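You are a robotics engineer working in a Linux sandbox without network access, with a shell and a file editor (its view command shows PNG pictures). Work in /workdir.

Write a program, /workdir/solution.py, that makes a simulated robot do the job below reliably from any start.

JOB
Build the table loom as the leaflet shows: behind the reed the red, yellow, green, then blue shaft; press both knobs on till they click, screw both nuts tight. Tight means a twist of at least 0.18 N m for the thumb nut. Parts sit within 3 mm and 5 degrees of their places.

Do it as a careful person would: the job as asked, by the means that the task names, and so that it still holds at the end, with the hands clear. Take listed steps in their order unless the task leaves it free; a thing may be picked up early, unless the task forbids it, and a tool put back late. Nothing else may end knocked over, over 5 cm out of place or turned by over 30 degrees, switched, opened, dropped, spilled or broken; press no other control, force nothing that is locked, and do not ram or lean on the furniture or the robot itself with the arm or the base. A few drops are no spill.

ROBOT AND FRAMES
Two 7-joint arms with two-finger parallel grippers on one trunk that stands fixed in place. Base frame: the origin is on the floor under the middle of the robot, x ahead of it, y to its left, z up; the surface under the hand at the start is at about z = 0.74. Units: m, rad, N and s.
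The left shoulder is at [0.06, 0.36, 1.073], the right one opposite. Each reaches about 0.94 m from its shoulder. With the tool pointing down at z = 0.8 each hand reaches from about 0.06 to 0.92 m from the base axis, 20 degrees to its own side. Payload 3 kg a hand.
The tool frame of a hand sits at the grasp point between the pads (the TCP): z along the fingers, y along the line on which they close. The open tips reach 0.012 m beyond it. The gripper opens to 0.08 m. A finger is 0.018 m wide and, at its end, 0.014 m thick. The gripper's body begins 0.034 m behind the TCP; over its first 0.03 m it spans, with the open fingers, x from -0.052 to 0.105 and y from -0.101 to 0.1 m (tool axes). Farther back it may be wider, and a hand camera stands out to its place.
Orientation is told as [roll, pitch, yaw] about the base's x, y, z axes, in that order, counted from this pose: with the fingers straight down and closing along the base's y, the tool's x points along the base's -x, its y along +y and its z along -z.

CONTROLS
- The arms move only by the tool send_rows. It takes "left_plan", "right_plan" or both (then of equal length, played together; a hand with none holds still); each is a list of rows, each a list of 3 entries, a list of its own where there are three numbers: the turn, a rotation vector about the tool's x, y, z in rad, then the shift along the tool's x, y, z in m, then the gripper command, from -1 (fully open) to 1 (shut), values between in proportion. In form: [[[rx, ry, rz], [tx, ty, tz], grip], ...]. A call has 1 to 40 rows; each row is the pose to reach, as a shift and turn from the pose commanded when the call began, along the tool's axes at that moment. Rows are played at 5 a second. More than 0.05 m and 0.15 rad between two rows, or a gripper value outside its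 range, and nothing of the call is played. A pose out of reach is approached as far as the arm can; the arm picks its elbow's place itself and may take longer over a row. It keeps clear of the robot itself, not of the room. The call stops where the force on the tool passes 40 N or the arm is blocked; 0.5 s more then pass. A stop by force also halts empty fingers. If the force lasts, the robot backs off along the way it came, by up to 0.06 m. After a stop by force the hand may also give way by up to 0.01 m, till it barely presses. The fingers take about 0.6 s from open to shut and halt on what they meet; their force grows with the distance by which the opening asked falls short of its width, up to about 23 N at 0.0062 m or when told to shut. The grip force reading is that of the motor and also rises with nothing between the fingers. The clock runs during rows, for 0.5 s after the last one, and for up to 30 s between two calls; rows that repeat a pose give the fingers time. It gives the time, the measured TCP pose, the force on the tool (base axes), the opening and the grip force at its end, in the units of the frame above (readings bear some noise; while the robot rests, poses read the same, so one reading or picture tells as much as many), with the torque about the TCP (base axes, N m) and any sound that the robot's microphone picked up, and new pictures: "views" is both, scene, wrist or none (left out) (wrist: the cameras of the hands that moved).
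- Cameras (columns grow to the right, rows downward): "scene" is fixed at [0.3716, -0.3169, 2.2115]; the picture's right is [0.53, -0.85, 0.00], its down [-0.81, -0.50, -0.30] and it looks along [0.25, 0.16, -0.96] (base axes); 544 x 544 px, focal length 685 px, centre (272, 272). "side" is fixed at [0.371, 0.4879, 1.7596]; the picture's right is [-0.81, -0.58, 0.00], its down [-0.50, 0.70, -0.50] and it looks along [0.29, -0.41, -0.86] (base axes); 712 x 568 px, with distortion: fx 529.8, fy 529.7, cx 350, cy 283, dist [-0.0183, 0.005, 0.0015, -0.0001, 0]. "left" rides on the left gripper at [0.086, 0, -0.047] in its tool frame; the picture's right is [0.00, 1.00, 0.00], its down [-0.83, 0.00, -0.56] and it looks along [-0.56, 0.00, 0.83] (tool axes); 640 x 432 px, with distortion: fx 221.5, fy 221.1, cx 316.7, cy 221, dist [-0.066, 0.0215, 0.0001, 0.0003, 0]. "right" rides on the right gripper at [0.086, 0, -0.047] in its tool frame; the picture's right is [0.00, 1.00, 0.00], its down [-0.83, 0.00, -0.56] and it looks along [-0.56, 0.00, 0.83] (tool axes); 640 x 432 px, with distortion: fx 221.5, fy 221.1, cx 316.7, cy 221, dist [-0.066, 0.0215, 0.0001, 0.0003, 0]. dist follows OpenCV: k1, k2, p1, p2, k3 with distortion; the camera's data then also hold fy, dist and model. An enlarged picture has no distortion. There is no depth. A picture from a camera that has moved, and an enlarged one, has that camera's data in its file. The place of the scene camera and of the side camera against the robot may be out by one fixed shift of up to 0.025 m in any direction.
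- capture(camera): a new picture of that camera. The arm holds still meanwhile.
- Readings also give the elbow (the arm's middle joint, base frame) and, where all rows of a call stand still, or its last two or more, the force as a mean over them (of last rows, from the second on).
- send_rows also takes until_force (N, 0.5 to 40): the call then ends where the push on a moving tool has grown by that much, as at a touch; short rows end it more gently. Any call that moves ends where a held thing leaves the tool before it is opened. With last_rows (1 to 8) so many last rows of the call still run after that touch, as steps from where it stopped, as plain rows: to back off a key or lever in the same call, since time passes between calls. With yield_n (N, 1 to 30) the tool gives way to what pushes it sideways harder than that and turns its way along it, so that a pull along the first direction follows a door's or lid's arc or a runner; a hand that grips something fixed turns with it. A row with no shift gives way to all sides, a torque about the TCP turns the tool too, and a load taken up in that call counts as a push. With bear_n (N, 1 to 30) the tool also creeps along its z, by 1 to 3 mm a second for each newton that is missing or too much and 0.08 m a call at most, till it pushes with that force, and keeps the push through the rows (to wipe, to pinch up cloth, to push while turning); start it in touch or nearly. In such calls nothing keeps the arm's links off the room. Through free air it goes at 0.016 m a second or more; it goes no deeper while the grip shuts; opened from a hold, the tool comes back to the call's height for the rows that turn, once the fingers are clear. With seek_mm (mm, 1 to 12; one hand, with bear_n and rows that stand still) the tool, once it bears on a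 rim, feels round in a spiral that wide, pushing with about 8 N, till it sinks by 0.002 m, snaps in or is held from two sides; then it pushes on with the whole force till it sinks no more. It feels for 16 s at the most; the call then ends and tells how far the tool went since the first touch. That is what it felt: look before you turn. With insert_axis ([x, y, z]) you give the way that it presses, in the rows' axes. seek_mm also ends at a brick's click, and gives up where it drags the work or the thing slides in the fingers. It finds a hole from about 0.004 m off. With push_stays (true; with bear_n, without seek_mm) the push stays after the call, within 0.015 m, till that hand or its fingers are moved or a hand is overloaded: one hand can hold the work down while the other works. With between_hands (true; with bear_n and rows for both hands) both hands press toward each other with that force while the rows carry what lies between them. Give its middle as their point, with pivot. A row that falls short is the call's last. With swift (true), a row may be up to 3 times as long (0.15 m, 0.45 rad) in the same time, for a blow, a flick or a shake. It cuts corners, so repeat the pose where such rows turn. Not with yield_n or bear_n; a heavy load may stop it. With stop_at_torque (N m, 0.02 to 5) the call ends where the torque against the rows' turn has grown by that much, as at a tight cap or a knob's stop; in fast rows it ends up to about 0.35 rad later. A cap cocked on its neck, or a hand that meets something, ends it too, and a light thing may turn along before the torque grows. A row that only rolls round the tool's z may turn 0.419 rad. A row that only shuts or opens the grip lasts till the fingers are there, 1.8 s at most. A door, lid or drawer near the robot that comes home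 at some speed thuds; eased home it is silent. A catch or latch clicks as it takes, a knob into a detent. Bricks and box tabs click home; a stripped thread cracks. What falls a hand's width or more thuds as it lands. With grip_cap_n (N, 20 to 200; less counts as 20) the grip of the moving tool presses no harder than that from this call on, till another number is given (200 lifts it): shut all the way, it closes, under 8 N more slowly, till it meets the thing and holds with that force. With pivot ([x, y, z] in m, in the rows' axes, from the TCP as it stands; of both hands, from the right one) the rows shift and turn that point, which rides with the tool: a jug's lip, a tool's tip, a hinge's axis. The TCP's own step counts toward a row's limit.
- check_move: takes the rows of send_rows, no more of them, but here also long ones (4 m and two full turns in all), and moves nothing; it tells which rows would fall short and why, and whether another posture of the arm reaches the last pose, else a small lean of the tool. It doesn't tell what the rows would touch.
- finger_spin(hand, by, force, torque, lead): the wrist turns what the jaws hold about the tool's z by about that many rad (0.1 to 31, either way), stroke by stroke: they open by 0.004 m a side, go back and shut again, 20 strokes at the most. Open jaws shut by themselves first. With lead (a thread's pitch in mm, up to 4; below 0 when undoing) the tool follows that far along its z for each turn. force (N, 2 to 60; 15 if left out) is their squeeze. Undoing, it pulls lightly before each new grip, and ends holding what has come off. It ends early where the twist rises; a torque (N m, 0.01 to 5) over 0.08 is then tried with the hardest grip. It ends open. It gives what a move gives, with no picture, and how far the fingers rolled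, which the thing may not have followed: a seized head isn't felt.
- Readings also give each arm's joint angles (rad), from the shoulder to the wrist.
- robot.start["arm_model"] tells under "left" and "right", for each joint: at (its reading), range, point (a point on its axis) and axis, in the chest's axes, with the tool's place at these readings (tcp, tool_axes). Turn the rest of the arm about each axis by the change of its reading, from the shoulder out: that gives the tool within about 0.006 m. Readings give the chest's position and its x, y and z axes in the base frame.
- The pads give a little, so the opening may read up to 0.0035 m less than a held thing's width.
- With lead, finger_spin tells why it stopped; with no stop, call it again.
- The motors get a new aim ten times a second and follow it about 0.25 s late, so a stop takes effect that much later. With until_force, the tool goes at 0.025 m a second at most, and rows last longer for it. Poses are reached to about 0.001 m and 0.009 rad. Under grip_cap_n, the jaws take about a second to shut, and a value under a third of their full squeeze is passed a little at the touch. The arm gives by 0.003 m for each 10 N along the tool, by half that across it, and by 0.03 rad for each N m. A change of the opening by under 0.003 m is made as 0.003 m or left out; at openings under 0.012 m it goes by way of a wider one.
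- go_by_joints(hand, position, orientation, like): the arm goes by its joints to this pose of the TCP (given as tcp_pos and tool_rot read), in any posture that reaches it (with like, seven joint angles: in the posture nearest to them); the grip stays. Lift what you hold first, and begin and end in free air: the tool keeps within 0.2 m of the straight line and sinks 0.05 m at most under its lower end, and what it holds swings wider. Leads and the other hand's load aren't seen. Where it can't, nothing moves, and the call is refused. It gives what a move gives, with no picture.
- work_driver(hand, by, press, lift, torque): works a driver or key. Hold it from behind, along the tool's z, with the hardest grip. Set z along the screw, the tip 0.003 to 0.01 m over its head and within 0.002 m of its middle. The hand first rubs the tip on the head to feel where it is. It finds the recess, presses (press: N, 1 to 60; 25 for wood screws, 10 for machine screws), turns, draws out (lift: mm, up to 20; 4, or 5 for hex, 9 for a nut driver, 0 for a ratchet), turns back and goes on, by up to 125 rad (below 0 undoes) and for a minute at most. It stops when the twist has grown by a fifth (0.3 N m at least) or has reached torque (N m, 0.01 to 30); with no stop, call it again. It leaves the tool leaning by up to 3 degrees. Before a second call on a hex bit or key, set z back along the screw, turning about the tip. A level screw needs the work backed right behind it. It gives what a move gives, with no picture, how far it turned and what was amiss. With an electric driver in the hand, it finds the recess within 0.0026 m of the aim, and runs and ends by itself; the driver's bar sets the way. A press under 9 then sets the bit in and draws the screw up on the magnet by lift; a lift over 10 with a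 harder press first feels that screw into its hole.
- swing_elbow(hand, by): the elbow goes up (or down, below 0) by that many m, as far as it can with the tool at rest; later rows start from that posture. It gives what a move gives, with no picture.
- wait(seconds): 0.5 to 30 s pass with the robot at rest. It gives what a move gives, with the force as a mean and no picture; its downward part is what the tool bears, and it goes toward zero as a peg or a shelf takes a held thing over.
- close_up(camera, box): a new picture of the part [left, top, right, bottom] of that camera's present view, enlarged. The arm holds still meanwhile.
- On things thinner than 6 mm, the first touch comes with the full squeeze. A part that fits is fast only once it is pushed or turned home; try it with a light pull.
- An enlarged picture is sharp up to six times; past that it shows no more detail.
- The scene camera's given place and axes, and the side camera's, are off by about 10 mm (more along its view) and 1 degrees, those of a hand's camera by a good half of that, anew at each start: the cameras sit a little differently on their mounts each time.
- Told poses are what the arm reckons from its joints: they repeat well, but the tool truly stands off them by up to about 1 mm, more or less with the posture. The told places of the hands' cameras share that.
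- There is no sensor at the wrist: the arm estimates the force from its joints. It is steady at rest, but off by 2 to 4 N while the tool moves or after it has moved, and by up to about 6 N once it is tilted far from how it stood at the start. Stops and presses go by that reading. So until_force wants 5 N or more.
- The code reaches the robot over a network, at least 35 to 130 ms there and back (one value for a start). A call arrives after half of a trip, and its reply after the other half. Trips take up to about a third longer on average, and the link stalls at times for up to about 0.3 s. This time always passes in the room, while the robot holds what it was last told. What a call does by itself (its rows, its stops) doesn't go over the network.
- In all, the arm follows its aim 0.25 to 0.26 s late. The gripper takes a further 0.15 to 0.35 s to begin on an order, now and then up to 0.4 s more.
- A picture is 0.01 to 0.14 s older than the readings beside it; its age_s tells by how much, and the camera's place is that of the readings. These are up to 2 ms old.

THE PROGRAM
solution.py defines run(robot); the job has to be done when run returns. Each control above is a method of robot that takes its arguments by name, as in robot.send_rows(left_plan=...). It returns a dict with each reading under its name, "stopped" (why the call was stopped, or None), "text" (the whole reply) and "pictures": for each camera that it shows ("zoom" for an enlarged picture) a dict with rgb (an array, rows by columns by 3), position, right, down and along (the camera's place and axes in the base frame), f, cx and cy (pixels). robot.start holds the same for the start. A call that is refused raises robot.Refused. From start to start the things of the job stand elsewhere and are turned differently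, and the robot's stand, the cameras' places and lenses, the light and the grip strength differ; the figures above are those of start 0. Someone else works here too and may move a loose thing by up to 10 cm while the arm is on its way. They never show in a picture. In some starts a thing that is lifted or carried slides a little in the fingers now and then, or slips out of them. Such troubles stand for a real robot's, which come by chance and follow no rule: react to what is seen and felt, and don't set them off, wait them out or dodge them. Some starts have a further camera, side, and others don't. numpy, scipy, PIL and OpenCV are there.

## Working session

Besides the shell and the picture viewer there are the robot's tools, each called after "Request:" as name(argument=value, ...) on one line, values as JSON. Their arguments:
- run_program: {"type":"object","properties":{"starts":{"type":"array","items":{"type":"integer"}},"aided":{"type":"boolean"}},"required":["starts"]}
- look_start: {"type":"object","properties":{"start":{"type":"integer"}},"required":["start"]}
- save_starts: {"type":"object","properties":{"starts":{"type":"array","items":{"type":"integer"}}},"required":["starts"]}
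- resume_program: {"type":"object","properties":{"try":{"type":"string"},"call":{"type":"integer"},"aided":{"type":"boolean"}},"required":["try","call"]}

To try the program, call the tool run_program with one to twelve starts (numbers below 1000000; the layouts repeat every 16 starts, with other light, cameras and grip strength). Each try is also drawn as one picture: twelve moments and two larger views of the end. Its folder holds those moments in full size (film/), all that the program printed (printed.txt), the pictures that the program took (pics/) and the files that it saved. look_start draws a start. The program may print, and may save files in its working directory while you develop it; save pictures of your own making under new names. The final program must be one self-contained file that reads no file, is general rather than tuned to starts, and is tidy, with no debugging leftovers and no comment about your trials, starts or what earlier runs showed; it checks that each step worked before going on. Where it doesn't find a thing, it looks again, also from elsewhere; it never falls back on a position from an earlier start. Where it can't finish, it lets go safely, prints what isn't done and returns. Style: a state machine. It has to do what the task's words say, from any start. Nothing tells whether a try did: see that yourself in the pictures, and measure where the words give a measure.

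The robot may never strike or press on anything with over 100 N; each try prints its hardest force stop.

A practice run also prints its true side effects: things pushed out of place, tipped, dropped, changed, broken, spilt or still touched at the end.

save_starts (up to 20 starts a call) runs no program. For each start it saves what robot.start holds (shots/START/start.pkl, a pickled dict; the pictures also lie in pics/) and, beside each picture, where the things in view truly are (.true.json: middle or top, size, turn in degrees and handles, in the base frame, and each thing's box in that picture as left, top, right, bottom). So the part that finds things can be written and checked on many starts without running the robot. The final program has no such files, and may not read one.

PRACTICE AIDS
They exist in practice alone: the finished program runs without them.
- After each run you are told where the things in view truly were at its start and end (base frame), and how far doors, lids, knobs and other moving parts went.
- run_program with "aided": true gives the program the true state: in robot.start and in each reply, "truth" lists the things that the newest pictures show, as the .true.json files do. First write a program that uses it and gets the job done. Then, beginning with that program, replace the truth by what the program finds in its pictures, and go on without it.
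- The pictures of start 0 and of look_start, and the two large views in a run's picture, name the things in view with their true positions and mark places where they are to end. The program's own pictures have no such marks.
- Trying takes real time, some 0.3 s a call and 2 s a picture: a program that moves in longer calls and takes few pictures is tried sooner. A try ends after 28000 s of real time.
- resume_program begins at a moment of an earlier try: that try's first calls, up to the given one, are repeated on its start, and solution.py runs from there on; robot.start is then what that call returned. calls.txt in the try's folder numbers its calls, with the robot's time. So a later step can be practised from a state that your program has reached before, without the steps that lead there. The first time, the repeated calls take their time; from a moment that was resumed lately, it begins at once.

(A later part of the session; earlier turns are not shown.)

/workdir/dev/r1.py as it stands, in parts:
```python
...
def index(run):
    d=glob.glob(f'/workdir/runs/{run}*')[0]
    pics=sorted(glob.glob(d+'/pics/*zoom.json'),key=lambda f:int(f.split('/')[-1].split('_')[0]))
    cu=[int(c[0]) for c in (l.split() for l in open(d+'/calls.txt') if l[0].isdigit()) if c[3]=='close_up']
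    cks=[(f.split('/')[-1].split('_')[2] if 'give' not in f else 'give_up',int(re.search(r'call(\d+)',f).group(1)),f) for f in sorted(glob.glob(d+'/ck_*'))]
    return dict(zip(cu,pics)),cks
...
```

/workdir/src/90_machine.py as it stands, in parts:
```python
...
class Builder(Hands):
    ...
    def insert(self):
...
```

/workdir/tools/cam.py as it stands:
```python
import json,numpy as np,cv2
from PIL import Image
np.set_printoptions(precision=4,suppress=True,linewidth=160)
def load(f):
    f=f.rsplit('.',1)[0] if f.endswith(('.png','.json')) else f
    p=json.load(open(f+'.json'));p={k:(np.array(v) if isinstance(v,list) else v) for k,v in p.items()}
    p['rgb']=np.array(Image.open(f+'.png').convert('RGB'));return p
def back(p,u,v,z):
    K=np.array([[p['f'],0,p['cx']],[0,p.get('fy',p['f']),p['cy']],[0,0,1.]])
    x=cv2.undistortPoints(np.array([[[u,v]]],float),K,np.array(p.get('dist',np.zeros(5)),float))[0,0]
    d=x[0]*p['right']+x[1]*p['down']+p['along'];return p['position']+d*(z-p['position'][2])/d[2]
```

```bash
cd /workdir && cat src/90_machine*
```

```text
# ---------------------------------------------------------------- the state machine

NUDGES = MM * np.array([(0, 0)] + sorted(itertools.product(both_ways(0.9, 1.8, 2.7, 3.6), both_ways(0.9, 1.8)),
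                                         key=lambda nudge: np.hypot(nudge[0], 1.7 * nudge[1]))[:31])
MOST_REPEATS, MOST_SETBACKS, MOST_MOVES = 6, 40, 90
SINKING_FORCE = 11
THREAD_PITCH = 0.001
FEWEST_TURNS, MOST_TURNS = 4, 16
TIGHT, TIGHTER = 0.22, 0.3


class Builder(Hands):
    """Each state is a method that does one step, checks it and returns the name of the next state.

    A step that fails raises Setback, which leads to the state recover.
    """

    def __init__(self, robot):
        super().__init__(robot)
        self.steps = leaflet()
        self.move, self.moves = None, 0
        self.setbacks, self.doubts = [], []

    def run(self, state="survey"):
        while state != "done":
            try:
                state = getattr(self, state)()
            except (Setback, self.robot.Refused) as trouble:
                print("Setback:", trouble)
                self.setbacks.append(str(trouble))
                hopeless = self.setbacks.count(str(trouble)) > MOST_REPEATS or len(self.setbacks) > MOST_SETBACKS
                state = "give_up" if hopeless else "recover"

    @property
    def aside(self):
        """How far to shift the points of view, so that a second look differs from the first."""
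        return (0, 0.08, -0.08)[len(self.setbacks) % 3]

    def open_seats(self):
        return [[seat for seat in step if not seat.part] for step in self.steps if not all(seat.part for seat in step)]

    def at_hand(self):
        """Whether a part for the next step of the leaflet is known, if a step is left."""
        return all(any(self.bench.loose(seat.kind) for seat in step) for step in self.open_seats()[:1])

    def let_go(self, arm, opening):
        arm.load = None
        arm.jaws(opening)
        arm.go(arm.drawn_in(backed(arm.pose, BACK_OFF)), step=0.015)

    # ---- finding things

    def survey(self):
        bounds, base = self.find_table(self.aside)
        if base is None:
            raise Setback("the base is not in sight")
        for arm in self.arms[::-1]:
            base = self.calibrate(arm, base)
        views = self.sweep(bounds)
        bounds[0, 0] = table_bounds(views)[0, 0]
        self.bench = Bench(bounds, base)
        self.take_stock(views)
        if self.bench.lacking():
            self.take_stock(views + self.sweep(bounds, 0.08))
        return "choose"

    def take_stock(self, views):
        bench = self.bench
        for name in bench.lacking():
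            self.spot(views, name)
        bench.free = bare(views, bench.bounds, TABLE_Z) | bench.cells([[solid] for solid in bench.solids()], 0.025)
        note("stock", bench.lacking(), views[:9], bench.solids())

    def search(self):
        bench, part = self.bench, self.lost
        if part:
            if part is not bench.base and part in bench.parts:
                bench.parts.remove(part)
            y = part.pose[1, 3] + self.aside
            views = [self.look_from_above(y), self.look_from_front(y)]
            if part is not bench.base:
                near = np.clip(part.pose[:2, 3] + [[-0.13], [0.13]], *bench.bounds)
                self.spot(views, part.name, near)
                note("search", bench.lacking(), views, bench.solids())
            elif not self.find_base(views):
                raise Setback("the base is not in sight")
            self.lost = None
            if not bench.lacking():
                return "choose"
        self.take_stock(self.sweep(bench.bounds, self.aside))
        if not self.at_hand():
            raise Setback(f"no {self.open_seats()[0][0].kind} is in sight")
        return "choose"

    def choose(self):
        bench, steps = self.bench, self.open_seats()
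        self.move, self.moves = None, self.moves + 1
        if self.moves > MOST_MOVES:
            return "give_up"
        if self.lost or not self.at_hand():
            return "search"
        if not steps:
            return "inspect"
        drawn = bench.workplace() is None
        self.move = (clearing_move(self.arms, bench, steps)
                     or (fitting_move(self.arms, bench, steps[0]) if drawn else drawing_move(self.arms, bench)))
        if not self.move:
            self.lost = next(part for seat in steps[0] for part in bench.loose(seat.kind)) if drawn else bench.base
            raise Setback(f"no hand can bring the {self.lost.name} to its place")
        return "sight"

    # ---- fetching a part

    def sight(self):
        move, bench = self.move, self.bench
        arm, part = move.arm, move.part
        arm.opening = move.opening
        self.travel(arm, viewpoint(arm, bench.room(), part, move.tool()))
        views = self.study(arm, part.shape, part.pose)
        pose, merit = locate(views, part.kind, part.pose, bench.solids(part))
        note("sight", merit, inverse(part.pose) @ pose, views, [(part.shape, pose)])
        if merit < SURE:
            self.lost = part
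            raise Setback(f"the {part.name} is not where it was")
        part.pose = move.origin = pose
        return "take"

    def take(self):
        move = self.move
        arm, part, tool = move.arm, move.part, move.tool()
        self.lost = part
        stopped = arm.go(backed(tool, 0.028), step=0.02, until_force=15) or arm.close_in(tool)
        if stopped and apart(arm.pose, tool)[0] > part.grasp.shortfall:
            raise Setback(f"the fingers met something on their way to the {part.name}")
        arm.jaws(SHUT)
        note("take", arm.width * 1e3, bool(stopped), inverse(tool) @ arm.pose, arm.force)
        if not -0.0025 < arm.width - part.grasp.width < 0.0025 + 0.01 * abs(move.lean):
            arm.jaws(move.opening)
            raise Setback(f"the {part.name} is not between the fingers")
        slid = twist(untwist(inverse(tool) @ arm.pose) * (1, 0, 1, 0, 1, 0))
        self.lost, arm.load, arm.held = None, part, inverse(move.grip @ slid)
        return "draw" if part is self.bench.base else "carry"

    def draw(self):
        move = self.move
        arm, base = move.arm, move.part
        arm.held = inverse(arm.pose) @ base.pose
        stopped = arm.go(move.goal @ inverse(arm.held), step=0.008, until_force=25)
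        note("draw", arm.width * 1e3, stopped, arm.force)
        base.pose, self.lost = arm.pose @ arm.held, base
        self.let_go(arm, move.opening)
        if stopped:
            raise Setback("the base has met something")
        return "search"

    def carry(self):
        move = self.move
        arm, part = move.arm, move.part
        arm.go(raised(arm.pose, 0.025), step=0.008)
        way = (move.seat.depth if move.seat else 0) + 0.012
        self.travel(arm, move.goal @ shift(z=way) @ move.grip)
        note("carry", arm.width * 1e3)
        return "park" if not move.seat else "brace" if part.name == "knob" else "aim"

    def park(self):
        move = self.move
        arm, part = move.arm, move.part
        self.feel(arm)
        arm.close_in(move.goal @ inverse(arm.held))
        part.pose = move.goal
        note("park", inverse(move.goal) @ arm.pose @ arm.held, arm.force)
        self.let_go(arm, move.opening)
        return "choose"

    # ---- setting a part into its seat

    def aim(self):
        move, bench = self.move, self.bench
        arm, part, seat = move.arm, move.part, move.seat
        mouth, views = move.goal @ shift(z=seat.depth), []
        ends = part.shape.bounds[:, 0].clip(-0.11, 0.11) * (not part.kind.round)
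        over, *aside = vantages(arm, bench.room(part), mouth)
        arm.go(over, step=0.025)
        if self.feel(arm) < SURE:
            raise Setback(f"the {part.name} hangs askew in the fingers")
        for tool in aside or [over]:
            arm.go(tool, step=0.025)
            views.append(arm.look(apply(bench.base.pose @ shift(z=0.05), 2 * bench.base.shape.corners)))
            views += [arm.look(apply(mouth, around((x, 0, 0), 0.035))) for x in np.unique(ends)]
        self.gauge(views, seat)
        note("aim", views, [(p.shape, p.pose) for p in bench.parts if p.place is not None])
        move.goal = bench.actual(seat, move.place)
        note("goal", inverse(bench.base.pose @ move.place) @ move.goal)
        arm.go(over, move.goal @ shift(z=seat.depth + 0.02) @ inverse(arm.held), step=0.025)
        self.feel(arm)
        return "insert"

    def height(self):
        """How far the load still is from its place, along the axis of its seat."""
        arm = self.move.arm
        return (inverse(self.move.goal) @ arm.pose @ arm.held)[2, 3]

    def poise(self):
        """Holds the load just outside its seat; each further attempt tries another spot nearby."""
        move = self.move
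        arm = move.arm
        if move.attempts == len(NUDGES):
            raise Setback(f"the {move.seat.name} does not go in")
        goal = move.goal @ shift(*NUDGES[move.attempts])
        move.attempts += 1
        if arm.go(goal @ shift(z=move.seat.depth + 0.003) @ inverse(arm.held), step=0.005, until_force=18):
            raise Setback(f"something is in the way of the {move.seat.name}")
        arm.centre(arm.held[:3, 3], goal)
        note("over", inverse(move.goal) @ arm.pose @ arm.held)

    def sway(self):
        """Rocks the load on its way into a pocket of the base, so that an end that catches slips off the rim."""
        move = self.move
        beats = np.arange(1, 25)
        ways = np.c_[2 * np.sin(beats * np.pi / 4), 0.9 * np.sin(beats * np.pi / 3), np.linspace(-1, -5, len(beats))] * MM
        ways[:, 2] += move.seat.depth - self.height()
        move.arm.play([shift(*move.goal[:3, :3] @ way) @ move.arm.aim for way in ways], until_force=SINKING_FORCE)

    def withdraw(self):
        move = self.move
        move.arm.go(shift(*move.goal[:3, 2] * (move.seat.depth + 0.004 - self.height())) @ move.arm.pose, step=0.005)

    def sink(self, level):
        """Lowers the load along the seat's axis to a level above its place. Tells whether both of its ends follow."""
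        move = self.move
        arm, part = move.arm, move.part
        arm.close_in(shift(*move.goal[:3, 2] * (level - 0.0005 - self.height())) @ arm.aim, SINKING_FORCE)
        self.feel(arm)
        ends = apply(inverse(move.goal) @ part.pose, part.shape.bounds * (1, 0, 0))[:, 2]
        note("sink", inverse(move.goal) @ part.pose, ends * 1e3, arm.force)
        return ends.max() - level < 0.0033 and np.ptp(ends) < 0.004

    def insert(self):
        move = self.move
        seat = move.seat
        self.poise()
        if move.attempts > 1 and not seat.hosts:
            self.sway()
        started = max(seat.depth - 0.006, seat.drop)
        if not self.sink(started) or (started > seat.drop + 0.001 and not self.sink(seat.drop)):
            self.withdraw()
            return "aim" if move.attempts % 4 == 1 else "insert"
        return "screw" if move.part.name == "nut" else "release"

    # ---- screwing a nut on

    def spin(self, angle, torque):
        """Turns the nut and centres the fingers on it again. Tells whether its twist has reached the torque."""
        move = self.move
        arm = move.arm
        rolled, stopped = arm.spin(angle, THREAD_PITCH, torque)
        move.turns += rolled / (2 * np.pi)
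        note("spin", rolled, stopped, inverse(move.goal) @ arm.pose @ arm.held, arm.width * 1e3)
        way = max(0, move.seat.drop - move.turns * THREAD_PITCH)
        arm.go(shift(*apply(move.goal, move.grip[:3, 3] + way * UP) - arm.point) @ arm.pose, step=0.005)
        return stopped

    def screw(self):
        move = self.move
        move.arm.load = None
        if move.turns > MOST_TURNS:
            self.doubts.append(f"the {move.seat.name} may not be tight")
            return "release"
        return "tighten" if self.spin(4 * np.pi, TIGHT) else "screw"

    def tighten(self):
        move = self.move
        self.spin(1.5, TIGHTER)
        if not self.spin(1.5, TIGHT):
            return "screw"
        move.proven = move.turns > FEWEST_TURNS
        return "release"

    # ---- pressing a knob on

    def brace(self):
        move, bench = self.move, self.bench
        helper, (roller,) = move.arm.other, bench.hosts(move.seat)
        helper.opening = SHUT
        outward = -bench.base.pose[:3, 0]
        self.cross(helper, raised(shift(*0.012 * outward) @ backing_tool(helper, bench, roller), 0.08))
        views = [helper.look(apply(bench.base.pose, 2 * bench.base.shape.corners)),
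                 helper.look(apply(roller.pose, roller.shape.corners))]
        self.gauge(views, move.seat)
        note("brace", views, [(p.shape, p.pose) for p in bench.parts if p.place is not None])
        tool = backing_tool(helper, bench, roller)
        helper.go(shift(*0.008 * outward) @ tool, step=0.02)
        helper.close_in(tool, 6)
        note("braced", inverse(tool) @ helper.pose, helper.force)
        return "align"

    def align(self):
        move, bench = self.move, self.bench
        arm, seat = move.arm, move.seat
        goal = bench.actual(seat, move.place)
        eye = (inverse(arm.held) @ arm.lens)[:2, 3]
        aside = -unit(eye) * max(np.linalg.norm(eye), 0.025)
        arm.go(goal @ shift(*aside, seat.depth + 0.01) @ inverse(arm.held), step=0.012)
        self.feel(arm)
        views = [arm.look(apply(goal, around((0, 0, 0.01), 0.016)))]
        stub, merit = settle(views, STUB, goal, np.array([0.004, 0.004, 0.001, 0, 0, 0]))
        note("stub", merit, inverse(goal) @ stub, views, [(STUB, stub)])
        move.goal = stub if merit > SURE else goal
        return "press"

    def press(self):
        move = self.move
        arm, seat, inward = move.arm, move.seat, -move.goal[:3, 2]
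        helper = arm.other
        self.poise()
        arm.told = ""
        arm.close_in(shift(*inward * (seat.depth + 0.001)) @ arm.aim, 6)
        force = 0
        for _ in range(24):
            if "snap" in arm.told or force > (34 if self.height() < 0.011 else 9):
                break
            force = self.squeeze(arm, 0.0015 * inward)
            note("push", inverse(move.goal) @ arm.pose @ arm.held, force, (arm.point - helper.point) @ inward * 1e3)
        if "snap" not in arm.told:
            self.squeeze(arm, -0.0003 * max(force, 1) * inward)
            self.withdraw()
            return "align"
        arm.load, move.proven = None, True
        move.fill()
        self.squeeze(arm, -0.0003 * max(force, 1) * inward)
        arm.jaws(0.042)
        helper.go(shift(*inward * 0.012) @ helper.pose, step=0.01)
        self.cross(helper, helper.home)
        return "release"

    # ---- checking the work

    def release(self):
        move = self.move
        move.fill()
        self.let_go(move.arm, max(move.arm.width, move.part.grasp.width + 2 * FINGER_ROOM[-1]))
        return "choose" if move.proven else "check"

    def check(self):
        arm, part = self.move.arm, self.move.part
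        if not self.examine(self.study(arm, part.shape, part.pose), part)[1]:
            return "recheck"
        part.pose = self.bench.actual(part.seat, part.place)
        return "choose"

    def recheck(self):
        part = self.move.part
        views = self.look_over(part)
        self.gauge(views, part.seat)
        pose, home = self.examine(views, part)
        if not home:
            name, part.seat.part, part.seat, part.place = part.seat.name, None, None, None
            part.pose, self.lost = (part.pose, part) if pose is None else (pose, None)
            raise Setback(f"the {name} does not sit in its place")
        part.pose = self.bench.actual(part.seat, part.place)
        return "choose"

    def inspect(self):
        bench = self.bench
        views = self.look_over(bench.base)
        self.gauge(views, self.steps[0][0])
        for part in bench.parts:
            if part.seat:
                pose, home = self.examine(views, part)
                if pose is not None and not home:
                    self.doubts.append(f"the {part.seat.name} looks out of its place")
        for arm in self.arms:
            self.cross(arm, arm.home)
        print("All steps of the leaflet are done" + "".join(", but " + doubt for doubt in self.doubts) + ".")
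        return "done"

    # ---- after a setback

    def put_down(self, arm):
        """Sets a load down where it can be taken again."""
        move, part = self.move, arm.load
        if part is self.bench.base:
            part.pose, self.lost = arm.pose @ arm.held, part
        else:
            goal = resting_place(arm, self.bench, move.origin @ move.spin)
            self.travel(arm, raised(goal @ inverse(arm.held), 0.03))
            arm.close_in(goal @ inverse(arm.held))
            part.pose = goal @ inverse(move.spin)
        self.let_go(arm, move.opening)

    def clear_hands(self):
        """Empties both hands and takes them away from the work. Tells whether a lost load may lie in its seat."""
        move, landed = self.move, False
        for arm in sorted(self.arms, key=lambda arm: arm.load is not None):
            if arm.bereft:
                part, arm.load = arm.load, None
                part.pose = arm.pose @ arm.held
                landed = move.seat and part.name != "knob" and np.linalg.norm((part.pose - move.goal)[:2, 3]) < 0.02
                self.lost = None if landed else part
            elif arm.load:
                self.put_down(arm)
            if apart(arm.pose, arm.home)[0] > 0.05:
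                if arm.point[2] < 1.0:
                    arm.go(arm.drawn_in(backed(arm.pose, 0.04)), step=0.01)
                try:
                    self.cross(arm, arm.home)
                except Setback:
                    arm.unwind()
        return landed

    def recover(self):
        if self.clear_hands():
            self.move.fill()
            return "recheck"
        return "choose" if self.bench else "survey"

    def give_up(self):
        try:
            self.clear_hands()
        except (Setback, self.robot.Refused) as trouble:
            print("The hands are not clear:", trouble)
        print("Not done:", ", ".join(seat.name for step in self.open_seats() for seat in step) or "the last look")
        return "done"


def run(robot):
    Builder(robot).run()
```

```bash
cd /workdir && cat dev/f4.py; echo ------; cat dev/r1.py; echo ------; cat dev/wrap.py; echo -----; cat tools/build.py; echo ----; cat tools/off.py; ls dev runs | head -150
```

```text
"""benchmark of feel variants on aim views"""
import sys;sys.path.insert(0,'/workdir/tools')
import off
from off import *
from cam import load
import json,re,pickle
def cases(runs):
  for run in runs:
    d=glob.glob(f'/workdir/runs/{run}*')[0]
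    pics=[f for f in sorted(glob.glob(d+'/pics/*zoom.json'),key=lambda f:int(f.split('/')[-1].split('_')[0]))]
    cks=sorted(glob.glob(d+'/ck_*'))
    cu=[int(c[0]) for c in (l.split() for l in open(d+'/calls.txt') if l[0].isdigit()) if c[3]=='close_up']
    for a,bb in zip(cks,cks[1:]):
        if '_aim_' not in a or '_insert_' not in bb: continue
        c0,c1=[int(re.search(r'call(\d+)',x).group(1)) for x in (a,bb)]
        b=loads(open(bb,'rb').read(),None)[0];arm=b.move.arm;part=arm.load
        sel=[pics[k] for k,c in enumerate(cu) if c0<c<=c1]
        vs=[]
        for f in sel[:-1]:
            v=View(load(f),arm.mount);v.pose=arm.lens@arm.mount;v.own=[(Shape(finger_boxes(arm.width)+HAND_BODY[:1]),np.eye(4))];vs.append(v)
        if len(vs)>=6: yield run,c0,part,arm.held,vs
def share5(sights, place, numbers):
    agreed, counts = np.zeros((2, 6))
    for k, sight in enumerate(sights):
        if sight.count:
            axis=np.abs(sight.tangents).argmax(1)
            group = 2*axis+((sight.points[:,0]>0)&(axis>0))
            agreed += np.bincount(group, sight.agreement(place(numbers, k)), 6)
            counts += np.bincount(group, minlength=6)
    return float(np.sum(agreed / (counts + 4)) / max(np.sum(counts / (counts + 4)), 1.5))
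share3=off.agreed_share
def variant(views,part,held,margin,brk,plays=(0.0005,0.003,0.009)):
    best=(None,-1);pivot=inverse(held)[:3,3]
    for play in plays:
        spread = np.array([play, 0.0003, play, 0.002, 10 * play, 0.003])
        fit = settle(views, part.shape, held, spread, (), pivot)
        best = fit if fit[1] > best[1] + margin else best
        if best[1]>brk: break
    return best
rng=np.random.default_rng(0);res={}
for run,c0,part,held,vs in cases(sys.argv[1:]):
    off.agreed_share=share5
    thin=part.grasp.width<.01;piv=inverse(held)[:3,3]
    ref=settle(vs,part.shape,held,np.array([.001,.0003,.001,.06 if thin else .002,.01,.003]),(),piv)[0]
    ref,m=variant(vs,part,ref,.01,2,(0.0005,.002,.004))
    for trial in range(4):
        s=(0.3,1,1,2.5)[trial]
        st=ref@shift(*piv)@twist(np.array([rng.normal()*.001,0,rng.normal()*.0015,0,rng.normal()*.015,0])*s)@shift(*-piv)
        for name,sh,views,mg,brk in (('old',share3,vs[1:2],.08,.85),('wide5',share5,vs[1:2],.03,2),('zoom3',share3,vs[1:4],.08,.85),('zoom5',share5,vs[1:4],.03,2),('zoom5b',share5,vs[1:4],.01,2)):
            off.agreed_share=sh
            f,mm=variant(views,part,st,mg,brk)
            ends=part.shape.bounds*(1,0,0)
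            e=np.abs(apply(inverse(ref)@f,ends)-ends).max(0)*1e3
            res.setdefault((part.kind.form,name),[]).append(e)
for k in sorted(res):
    e=np.array(res[k]);print(k,len(e),'x med %.2f 90%% %.2f max %.1f | z med %.2f 90%% %.2f max %.1f'%(*np.percentile(e[:,0],[50,90,100]),*np.percentile(e[:,2],[50,90,100])))
------
"""regression of merits (stock, sight, examine) on recorded runs: r1.py runs..."""
import sys;sys.path.insert(0,'/workdir/tools')
import off
from off import *
from cam import load
import json,re
def index(run):
    d=glob.glob(f'/workdir/runs/{run}*')[0]
    pics=sorted(glob.glob(d+'/pics/*zoom.json'),key=lambda f:int(f.split('/')[-1].split('_')[0]))
    cu=[int(c[0]) for c in (l.split() for l in open(d+'/calls.txt') if l[0].isdigit()) if c[3]=='close_up']
    cks=[(f.split('/')[-1].split('_')[2] if 'give' not in f else 'give_up',int(re.search(r'call(\d+)',f).group(1)),f) for f in sorted(glob.glob(d+'/ck_*'))]
    return dict(zip(cu,pics)),cks
def view(f,arm,width=None):
    v=View(load(f),arm.mount);v.white=arm.white;v.own=[(Shape(finger_boxes(arm.width if width is None else width)+HAND_BODY[:1]),v.told@inverse(arm.lens))];return v
def get(f): return loads(open(f,'rb').read(),None)[0]
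if __name__=='__main__':
  for run in sys.argv[1:]:
    pics,cks=index(run)
    b=get(cks[1][2]);B=b.bench
    fs=[pics[c] for c in sorted(pics) if c<=cks[1][1]][12:]
    vs=[view(f,b.arms[int(load(f)['position'][1]<0)]) for f in fs]
    line=[];known=[(B.base.shape,B.base.pose)];N=Bench(B.bounds,B.base.pose)
    for name in N.lacking():
        c=candidates(vs,KINDS[name],B.bounds,N.solids())
        tr=[m for m,p in c if any(apart(p,q.pose)[0]<.006 for q in B.named(name))];fa=[m for m,p in c if not any(apart(p,q.pose)[0]<.02 for q in B.named(name))]
        line.append('%s %s/%.2f'%(name[:4],','.join('%.2f'%m for m in tr[:KINDS[name].count]),max(fa+[0])))
        for q in B.named(name): N.add(name,q.pose)
    print(run,' '.join(line))
    S=[];E=[]
    for (s,c0,f0),(s1,c1,f1) in zip(cks,cks[1:]):
        if s=='sight' and s1=='take':
            b=get(f0);m=b.move;vs=[view(pics[c],m.arm,m.opening) for c in sorted(pics) if c0<c<=c1]
            p,mer=locate(vs,m.part.kind,m.part.pose,b.bench.solids(m.part));q=get(f1).move.part.pose
            S.append('%s%.2f(%.1f)'%(m.part.name[:2],mer,apart(p,q)[0]*1e3))
        if s=='check' and s1=='choose':
            b=get(f0);m=b.move;vs=[view(pics[c],m.arm) for c in sorted(pics) if c0<c<=c1][:3]
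            out=[];off.note=lambda *a:out.append(a)
            p,h=b.examine(vs,m.part);E.append('%s%.2f%s'%(m.part.name[:2],out[0][2],'' if h else '!'))
    print('  sight',*S);print('  exam',*E)
------
import pickle,base64,io,sys,time,traceback,types
from PIL import Image
np.set_printoptions(precision=1,suppress=True,linewidth=200)
class Proxy:
    def __init__(s,robot): s.r=robot;s.calls=0;s.start=robot.start;s.Refused=robot.Refused;s.t=0;s.last=None
    def __getattr__(s,n):
        f=getattr(s.r,n)
        def g(**k):
            s.calls+=1;r=f(**k);s.t=r.get('t',s.t);s.last=r
            if n!='check_move':
                odd=[l for l in r['text'].split(chr(10)) if l and not l.startswith(('t:','left','right','chest','zoom','stopped'))]
                odd=[l for l in odd if not l.startswith(('fingers rolled','strokes','stops so far'))]
                if r.get('stopped') and 'as much as was asked' not in r['stopped']: odd.append(r['stopped'])
                if odd and n!='close_up': print('   TEXT',n,odd)
            return r
        return g
class Pk(pickle.Pickler):
    def persistent_id(s,o):
        if isinstance(o,Proxy): return 'robot'
        if isinstance(o,type) and o.__name__ in globals() and globals()[o.__name__] is o and o.__module__==Builder.__module__: return 'c:'+o.__name__
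        if isinstance(o,Grasp): return 's:GRASPS:'+[n for n in GRASPS if GRASPS[n] is o][0]
        if isinstance(o,Kind): return 'k:'+[n for n in KINDS if KINDS[n] is o][0]
        if isinstance(o,Shape):
            for d in ('SHAPES','STANDS'):
                for n,v in globals()[d].items():
                    if v is o: return 's:%s:%s'%(d,n)
class Un(pickle.Unpickler):
    def persistent_load(s,p):
        if p=='robot': return s.robot
        p=p.split(':')
        return globals()[p[1]] if p[0]=='c' else KINDS[p[1]] if p[0]=='k' else globals()[p[1]][p[2]]
def dumps(o):
    import zlib;b=io.BytesIO();Pk(b).dump(o);return zlib.compress(b.getvalue())
def loads(b,robot):
    import zlib;u=Un(io.BytesIO(zlib.decompress(b)));u.robot=robot;return u.load()
def six(p): return untwist(p)*1e3
def overlay(views,solids,name):
    tiles=[]
    for v in views:
        img=np.ascontiguousarray(v.rgb.astype(np.uint8))
        for k,(shape,pose) in enumerate(solids):
            if v.load and v.load[0][0] is shape and apart(v.load[0][1],pose)[0]<.005: v=copy.copy(v);v.load=[]
            S=Sight(v,shape,pose,0.002,solids[:k]+solids[k+1:]);L=inverse(v.pose)@pose
            if not S.count: continue
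            S.choose(L,0.0003)
            for p,o in zip(v.pixel(apply(L,S.points)),S.agreement(L)): cv2.circle(img,tuple(int(round(a*16)) for a in p),10,(0,255,0) if o else (255,0,0),-1,shift=4)
        tiles.append(cv2.resize(img,(640,432)) if img.shape[:2]!=(432,640) else img)
    while len(tiles)>3 and len(tiles)%3: tiles.append(tiles[0]*0)
    Image.fromarray(np.vstack([np.hstack(tiles[k:k+3]) for k in range(0,len(tiles),3)])).save('ov_%s.jpg'%name,quality=90)
def note(tag,*a):
    a=list(a);out=[]
    if len(a)>=2 and isinstance(a[-2],list) and a[-2] and isinstance(a[-2][0],View):
        overlay(a[-2],a[-1],'%03d_%s'%(P.calls,tag));a=a[:-2]
    for x in a:
        if isinstance(x,np.ndarray) and x.shape==(4,4): x=six(x)
        out.append('%.2f'%x if isinstance(x,float) else str(x))
    print('  ',tag,*out)
class Stop(BaseException): pass
_print=print
def print(*a,**k):
    with open('log.txt','a') as f: _print(*a,file=f)
    if not CONF.get('quiet') or not str(a[0]).startswith(('  ','[')): _print(*a)
def run(robot):
    global P
    P=Proxy(robot);T0=time.time();n=0;state='survey'
    if CONF['blob']:
        b,state,n,P.calls=loads(base64.b64decode(CONF['blob']),P);state=CONF['state'] or state
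        fresh={s.name:s for step in leaflet() for s in step}
        for step in b.steps:
            for s in step:
                for k,v in fresh[s.name].__dict__.items():
                    if k!='part' and (k in('pose','depth','drop') or not hasattr(s,k)): setattr(s,k,v)
    else: b=Builder(P)
    seen={};count=[n];stop=(CONF['stop'] or '').split(':')
    def hook(name):
        f=getattr(Builder,name)
        def g(self):
            seen[name]=seen.get(name,0)+1;count[0]+=1
            open('ck_%03d_%s_call%d.pkl'%(count[0],name,P.calls),'wb').write(dumps((self,name,count[0]-1,P.calls)))
            if name==stop[0] and seen[name]>=int((stop+['1'])[1]): print('STOP at',count[0],name,'call',P.calls);raise Stop
            m=self.move
            print('[%d] %s c%d t%.0f'%(count[0],name,P.calls,P.t),(m.seat.name if m.seat else 'park '+m.part.name)+' '+m.arm.name[0] if m and name=='sight' else '')
            return f(self)
        setattr(Builder,name,g)
    for name in 'survey search choose sight take draw carry park aim insert screw tighten brace align press release check recheck inspect recover give_up'.split():
        if not hasattr(Builder,name): setattr(Builder,name,lambda s:'done')
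        hook(name)
    try: b.run(state)
    except Stop: pass
    open('log_end.txt','w').write('real %.0f cpu %.0f'%(time.time()-T0,time.process_time()))
-----
"""build.py [final] | [dev] [resume=RUNDIR:N] [stop=STATE[:count]] [x=dev/file.py] [state=NAME] [pics]"""
import sys,glob,base64,pickle,os
os.chdir('/workdir')
src=''.join(open(f).read() for f in sorted(glob.glob('src/*.py')))
args=dict((a.split('=',1)+[''])[:2] for a in sys.argv[1:])
if 'final' in args:
    import re;src=re.sub(r'(?m)^ *note\(.*\n','',src)
    open('solution.py','w').write(src.rstrip()+'\n');sys.exit()
conf=dict(stop=args.get('stop'),state=args.get('state'),quiet='loud' not in args,blob=None)
if 'resume' in args:
    d,n=args['resume'].split(':');d=glob.glob(f'runs/{d}*')[0]
    f=glob.glob(f'{d}/ck_{int(n):03d}_*.pkl')[0];conf['blob']=base64.b64encode(open(f,'rb').read()).decode()
    print('resume',os.path.basename(d),os.path.basename(f))
src+='\n\nCONF=%r\n'%conf+open('dev/wrap.py').read()
if 'x' in args: src+='\n'+open(args['x']).read()
open('solution.py','w').write(src)
----
"""from off import *: the program's names plus wrap helpers, offline"""
import sys;sys.path.insert(0,'/workdir/tools')
from dv import source,montage,survey,truth,SETS
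CONF=dict(blob=None,stop=None,state=None)
exec(source()+open('/workdir/dev/wrap.py').read())
import glob
def ck(run,n): return loads(open(glob.glob(f'/workdir/runs/{run}*/ck_{n:03d}_*')[0],'rb').read(),None)[0]
import builtins
print=builtins.print
dev:
c1.py
c2.py
c3.py
c4.py
c5.py
c6.py
c7.py
c8.py
e1.py
e2.py
e3.py
e4.py
f1.py
f2.py
f3.py
f4.py
lib0.py
m1.py
m2.py
m3.py
m4.py
p1.py
p2.py
r1.py
s1.py
t.py
wrap.py
x1.py
x2.py
x3.py
x4.py
x5.py
x_drop.py
x_heddle.py
x_slip.py
x_w.py

runs:
002_start4
004_start4
005_start4
006_start4
007_start4
008_start4
009_start4
010_start4
011_start101
011_start118
011_start135
011_start16
011_start33
011_start50
011_start67
011_start84
012_start152
012_start169
012_start186
012_start203
012_start220
012_start237
012_start254
012_start271
013_start1
014_start1
015_start1
016_start1
017_start1
018_start1
019_start1
020_start1
021_start1
022_start1
023_start1
024_start1
025_start1
026_start1
027_start1
028_start1
029_start1
030_start1
031_start1
032_start1
033_start1
034_start1
035_start1000
035_start1001
035_start1002
035_start1003
037_start1003
038_start1003
039_start1002
040_start1004
041_start1005
042_start1005
043_start1006
043_start1007
```

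```bash
cd /workdir && for d in runs/03[4-9]* runs/04*; do echo == $d; grep -n -i -B3 -A3 "left the tool\|slipped" $d/log.txt 2>/dev/null | cut -c1-170 | head -40; done
```

```text
== runs/034_start1
== runs/035_start1000
794-[183] carry c1028 t1106 
795-   TEXT send_rows ['stops so far: 1, the hardest at 41 N']
796-   TEXT send_rows ['stops so far: 1, the hardest at 41 N']
797:Setback: the warp roller has slipped out of the fingers
798-[184] recover c1030 t1111 
799-   TEXT send_rows ['stops so far: 1, the hardest at 41 N']
800-   TEXT send_rows ['stops so far: 1, the hardest at 41 N']
--
835-[190] carry c1070 t1197 
836-   TEXT send_rows ['stops so far: 1, the hardest at 41 N']
837-   TEXT send_rows ['stops so far: 2, the hardest at 41 N', 'stopped in row 14 (right hand): the force on the tool passed its limit at 41 N (the readings are from afte
838:Setback: the cloth roller has slipped out of the fingers
839-[191] recover c1072 t1202 
840-   TEXT send_rows ['stops so far: 2, the hardest at 41 N']
841-   TEXT send_rows ['stops so far: 2, the hardest at 41 N']
== runs/035_start1001
108-   host 0.89 [ 0.   0.3 -0.2  5.  -1.1 -0.4]
109-   aim
110-   goal [ 0.3 -0.   0.  -0.   0.   0.9]
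111:   TEXT send_rows ['stopped in row 5 (right hand): the held thing left the tool; the commanded pose is now the measured one']
112-[45] insert c226 t392 
113:Setback: the warp roller has slipped out of the fingers
114-[46] recover c227 t394 
115-[47] choose c230 t400 
116-[48] search c230 t400 
== runs/035_start1002
397-[127] take c562 t796 
398-   take 5.70 [-0.2 -0.1 -0.5 -1.5  4.9 -3. ]
399-[128] carry c565 t802 
400:   TEXT send_rows ['stopped in row 5 (right hand): the held thing left the tool; the commanded pose is now the measured one']
401:Setback: the yellow shaft has slipped out of the fingers
402-[129] recover c566 t804 
403-[130] choose c568 t810 
404-[131] search c568 t810 
--
485-[158] take c683 t965 
486-   take 43.60 [-0.3  0.5 -0.  -2.1 -0.4 -2.3]
487-[159] carry c686 t972 
488:   TEXT send_rows ['stopped in row 4 (left hand): the held thing left the tool; the commanded pose is now the measured one']
489:Setback: the castle top has slipped out of the fingers
490-[160] recover c688 t975 
491-[161] choose c690 t980 
492-[162] search c690 t980 
== runs/035_start1003
== runs/037_start1003
== runs/038_start1003
== runs/039_start1002
612-   base 0.88 [ 0.1 -0.1  0.6  0.   0.  -0. ]
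613-   aim
614-   goal [ 0.  0.  0.  0.  0. -0.]
615:   TEXT send_rows ['stopped in row 12 (right hand): the held thing left the tool; the commanded pose is now the measured one']
616:Setback: the reed has slipped out of the fingers
617-[193] recover c845 t1553 
618-[194] check c847 t1559 
619-   examine reed 0.61 [ 0.3  0.3 -0.  -1.8  4.5  0.4]
== runs/040_start1004
156-[56] take c261 t430 
157-   take 32.60 False [ 0.4  0.4 -0.4 -5.  -2.  -0.6] [-1.4  0.3 -0.1]
158-[57] carry c264 t436 
159:   TEXT send_rows ['stopped in row 8 (left hand): the held thing left the tool; the commanded pose is now the measured one']
160:Setback: the knob has slipped out of the fingers
161-[58] recover c266 t440 
162-[59] choose c268 t444 
163-[60] search c268 t444 
--
355-[118] take c522 t756 
356-   take 5.80 False [-0.8  0.6 -0.4  2.2 -1.4 -2.2] [ 0.4 -1.1  2.4]
357-[119] carry c525 t763 
358:   TEXT send_rows ['stopped in row 3 (right hand): the held thing left the tool; the commanded pose is now the measured one']
359:Setback: the yellow shaft has slipped out of the fingers
360-[120] recover c527 t765 
361-[121] choose c529 t771 
362-[122] search c529 t771 
== runs/041_start1005
== runs/042_start1005
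== runs/043_start1006
== runs/043_start1007
```

```bash
cd /workdir && cat dev/x_slip.py dev/x_drop.py; ls runs/041_start1005 runs/043_start1006 | grep -v "^ck_" | head -80; tail -30 runs/043_start1007/printed.txt
```

```text
_search=Builder.search
def _s(self):
    part=self.lost
    if sum('is in sight' in s for s in self.setbacks)>=1: raise Stop
    if part and part is not self.bench.base and self.setbacks:
        views=self.look_around(part.pose[:3,3])
        open('drop_%03d.pkl'%P.calls,'wb').write(dumps((part.name,self.bench.parts.index(part),part.pose,views,self.bench,P.last.get('truth'))))
        note('around',views,[(part.shape,part.pose)])
    return _search(self)
Builder.search=_s
def _choose(self):
    bench=self.bench;rng=np.random.default_rng(int(bench.base.pose[0,3]*1e5))
    def truth_of(name):
        t=P.last.get('truth') or []
        return [(x['name'],x['centre'],x['yaw'],x['tilt']) for x in (t['things'] if isinstance(t,dict) else t) if name.split()[-1] in x['name']]
    # heddle test on the front shaft
    arm=self.arms[1]
    front=min((p for p in bench.parts if p.kind.form=='shaft'),key=lambda p:p.pose[0,3])
    best=None
    for sx in (-1,1):
        for yaw in (90,-90):
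            for tilt in (45,):
                tool=front.pose@tool_at((sx*.07675,0,.078),yaw*DEG,tilt*DEG)
                if tool[0,2]>0.3:
                    c=strain(arm,bench.room(),[tool,backed(tool,.03)],.0125+.008);print('stile',sx,yaw,c)
                    if not best or c<best[0]: best=c,tool
    tool=best[1]
    try:
        arm.opening=.0205
        self.travel(arm,backed(tool,.05));arm.go(backed(tool,.025),step=.01)
        st=arm.close_in(tool,6);print('heddle',st,six(inverse(tool)@arm.pose),arm.force)
        v=[arm.look(apply(front.pose,front.shape.corners))]
        if not st:
            arm.jaws(SHUT);print('width',arm.width*1e3);v.append(arm.look(apply(front.pose,front.shape.corners)));arm.jaws(.0205)
        note('heddle',v,[(front.shape,front.pose)])
        arm.go(backed(tool,.05),step=.01)
    except Setback as e: print('heddle',e)
    order=[p for p in bench.parts if p is not bench.base]
    rank=dict(knob=0,nut=0,roller=1,shaft=2,reed=3,post=4,side=5,top=6,cap=7,beam=8)
    order.sort(key=lambda p:(rank[p.kind.form],p.pose[0,3] if p.kind.form in('shaft','roller','post') else -p.pose[1,3]))
    for k,part in enumerate(order):
        try:
            tk=worked_out(holds(self.arms,part),taker(bench,part,part.pose))
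            if not tk: print('no grip',part.name);continue
            c,arm,grip,taking=tk[0]
            move=self.move=Move(c,arm,part,grip,taking,part.pose)
            Builder.__dict__['sight'](self);Builder.__dict__['take'](self)
            arm.go(raised(arm.pose,.025),step=.008)
            goal=arm.drawn_in(shift(.61-arm.point[0],bench.base.pose[1,3]-arm.point[1],0.1 if part.kind.form not in('shaft','reed') else .16)@arm.pose)
            way=arm.through(arm.pose,self.route(arm,goal),step=.035)
            n=int(rng.integers(1,4));arm.aim=arm.pose
            plan=arm.plan(way[:n+2]);rows=plan[arm.name+'_plan']
            for r in rows[n-1:]: r[2]=1-2*(part.grasp.width+.005)/.08
            p0=arm.point.copy()
            arm.read(P.send_rows(**plan));arm.aim=arm.pose;arm.load=None;arm.opening=arm.width
            lastpose=arm.pose@arm.held
            print('DROP',k,part.name,'row',n,'moved',(arm.point-p0)*1e3)
            arm.go(arm.drawn_in(backed(arm.pose,.04)),step=.02)
            views=self.look_around(lastpose[:3,3])
            print('  truth',truth_of(part.name),'was',np.round(part.pose[:3,3],3).tolist())
            T=P.last.get('truth')
            open('drop_%02d.pkl'%k,'wb').write(dumps((part.name,bench.parts.index(part),lastpose,views,bench,T)))
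            note('drop%d'%k,views,[(part.shape,part.pose)])
            if part.kind.form in('shaft','reed','post','side'): part.pose=shift(5,0,0)@part.pose
        except Setback as e:
            print('setback',part.name,e);self.lost=None
            try: self.clear_hands()
            except Setback as e: print(e)
    raise Stop
Builder.choose=_choose
runs/041_start1005:
calls.txt
drop_00.pkl
drop_02.pkl
drop_03.pkl
drop_04.pkl
drop_05.pkl
drop_07.pkl
drop_08.pkl
drop_11.pkl
drop_12.pkl
drop_13.pkl
drop_14.pkl
drop_16.pkl
drop_18.pkl
film
film.png
log.txt
log_end.txt
ov_047_stock.jpg
ov_052_heddle.jpg
ov_057_sight.jpg
ov_069_drop0.jpg
ov_071_sight.jpg
ov_075_sight.jpg
ov_087_drop2.jpg
ov_091_sight.jpg
ov_103_drop3.jpg
ov_108_sight.jpg
ov_120_drop4.jpg
ov_124_sight.jpg
ov_138_drop5.jpg
ov_143_sight.jpg
ov_150_sight.jpg
ov_162_drop7.jpg
ov_166_sight.jpg
ov_179_drop8.jpg
ov_183_sight.jpg
ov_191_sight.jpg
ov_206_sight.jpg
ov_218_drop11.jpg
ov_223_sight.jpg
ov_235_drop12.jpg
ov_240_sight.jpg
ov_253_drop13.jpg
ov_257_sight.jpg
ov_269_drop14.jpg
ov_273_sight.jpg
ov_281_sight.jpg
ov_294_drop16.jpg
ov_298_sight.jpg
ov_306_sight.jpg
ov_319_drop18.jpg
pics
printed.txt
solution.py

runs/043_start1006:
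calls.txt
drop_307.pkl
drop_833.pkl
film
film.png
log.txt
log_end.txt
ov_048_stock.jpg
ov_052_sight.jpg
ov_065_sight.jpg
ov_079_found base.jpg
ov_085_sight.jpg
ov_102_aim.jpg
ov_120_aim.jpg
ov_134_examine.jpg
ov_140_sight.jpg
ov_155_aim.jpg
ov_173_aim.jpg
ov_190_examine.jpg
ov_196_sight.jpg
ov_212_aim.jpg
ov_224_examine.jpg
All steps of the leaflet are done, but the reed looks out of its place, but the cloth knob looks out of its place, but the warp knob looks out of its place.
```

```bash
cd /workdir && cat > dev/t.py <<'E'
import sys;sys.path.insert(0,'/workdir/dev')
from r1 import *
pics,cks=index('040')
fs=[pics[c] for c in sorted(pics) if 527<=c<=540][:4]
ims=[cv2.resize(load(f)['rgb'].astype(np.uint8),(640,432)) for f in fs]
Image.fromarray(np.vstack([np.hstack(ims[:2]),np.hstack(ims[2:4])])).save('tmp/a.jpg')
E
OMP_NUM_THREADS=1 python dev/t.py; grep -n "DROP\|truth" runs/041_start1005/log.txt | cut -c1-330
```

```text
14:DROP 0 nut row 2 moved [ -2.3 -97.4  49.9]
15:  truth [] was [0.619, 0.311, 0.74]
24:DROP 2 nut row 1 moved [ 22.5 -48.8  40.4]
25:  truth [] was [0.553, 0.077, 0.74]
31:DROP 3 knob row 3 moved [ 40.   55.8 100.6]
32:  truth [] was [0.569, -0.101, 0.739]
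38:DROP 4 cloth roller row 2 moved [ 7.7 96.5 51.2]
39:  truth [('cloth roller', [0.589, -0.361, 0.769], 37.0, 94), ('warp roller', [0.662, -0.373, 0.761], -180.0, 90)] was [0.587, -0.366, 0.759]
45:DROP 5 warp roller row 1 moved [-5.7 33.7 64.4]
46:  truth [('cloth roller', [0.589, -0.361, 0.769], 44.0, 94), ('warp roller', [0.661, -0.374, 0.761], 180.0, 90)] was [0.661, -0.366, 0.76]
55:DROP 7 blue shaft row 2 moved [ -0.3  -0.3 120.3]
56:  truth [('red heddle shaft', [0.84, -0.34, 0.797], -90.0, 0), ('yellow heddle shaft', [0.761, -0.34, 0.797], -90.0, 6), ('green heddle shaft', [0.882, -0.34, 0.797], -90.0, 0), ('blue heddle shaft', [0.803, -0.341, 0.797], -90.0, 6)] was [0.798, -0.341, 0.744]
62:DROP 8 red shaft row 3 moved [-38.5  51.3 101.6]
63:  truth [('red heddle shaft', [0.837, -0.339, 0.792], -90.0, 52), ('yellow heddle shaft', [0.761, -0.34, 0.797], -90.0, 6), ('green heddle shaft', [0.887, -0.34, 0.797], -90.0, 6), ('blue heddle shaft', [0.793, -0.341, 0.797], -90.0, 6)] was [0.84, -0.34, 0.744]
72:DROP 10 reed row 2 moved [ -3.   -0.2 120.8]
78:DROP 11 post row 1 moved [  0.4   0.4 105.1]
79:  truth [('castle post', [0.81, -0.484, 0.837], -125.0, 0), ('castle post', [0.718, -0.709, 0.751], 24.0, 90)] was [0.802, -0.573, 0.738]
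86:DROP 12 post row 2 moved [ -0.4   0.4 119.7]
87:  truth [('castle post', [0.808, -0.48, 0.837], -125.0, 0), ('castle post', [0.718, -0.709, 0.751], 24.0, 90)] was [0.809, -0.483, 0.738]
93:DROP 13 side row 2 moved [  0.3  -0.2 119.8]
94:  truth [('loom side', [0.788, 0.407, 0.79], -98.0, 0), ('loom side', [0.829, 0.502, 0.79], -79.0, 0)] was [0.813, 0.499, 0.74]
100:DROP 14 side row 1 moved [-24.  -59.6  40.3]
101:  truth [('loom side', [0.786, 0.407, 0.79], -97.0, 0), ('loom side', [0.829, 0.502, 0.79], -79.0, 0)] was [0.788, 0.406, 0.739]
111:DROP 16 reed cap row 2 moved [-58.  -82.5  48.8]
112:  truth [('reed cap', [0.788, 0.216, 0.751], -7.0, 90)] was [0.823, 0.254, 0.739]
122:DROP 18 beam row 2 moved [-64.4 -64.5  53.3]
123:  truth [('breast beam', [0.792, 0.12, 0.753], -3.0, 0), ('breast beam', [0.787, 0.192, 0.753], -4.0, 0)] was [0.825, 0.148, 0.739]Traceback (most recent call last):
  File "/workdir/dev/t.py", line 6, in <module>
    Image.fromarray(np.vstack([np.hstack(ims[:2]),np.hstack(ims[2:4])])).save('tmp/a.jpg')
                    ~~~~~~~~~^^^^^^^^^^^^^^^^^^^^^^^^^^^^^^^^^^^^^^^^^^
    return _nx.concatenate(arrs, 0, dtype=dtype, casting=casting)
           ~~~~~~~~~~~~~~~^^^^^^^^^^^^^^^^^^^^^^^^^^^^^^^^^^^^^^^
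ValueError: all the input array dimensions except for the concatenation axis must match exactly, but along dimension 1, the array at index 0 has size 1280 and the array at index 1 has size 640
```

View /workdir/tmp/a.jpg

```text
The path /workdir/tmp/a.jpg does not exist. Please provide a valid path.
```

```bash
cd /workdir && sed -i 's/<=540\]\[:4\]/<=560][:4]/' dev/t.py && OMP_NUM_THREADS=1 python dev/t.py
```

```text
(no output)
```

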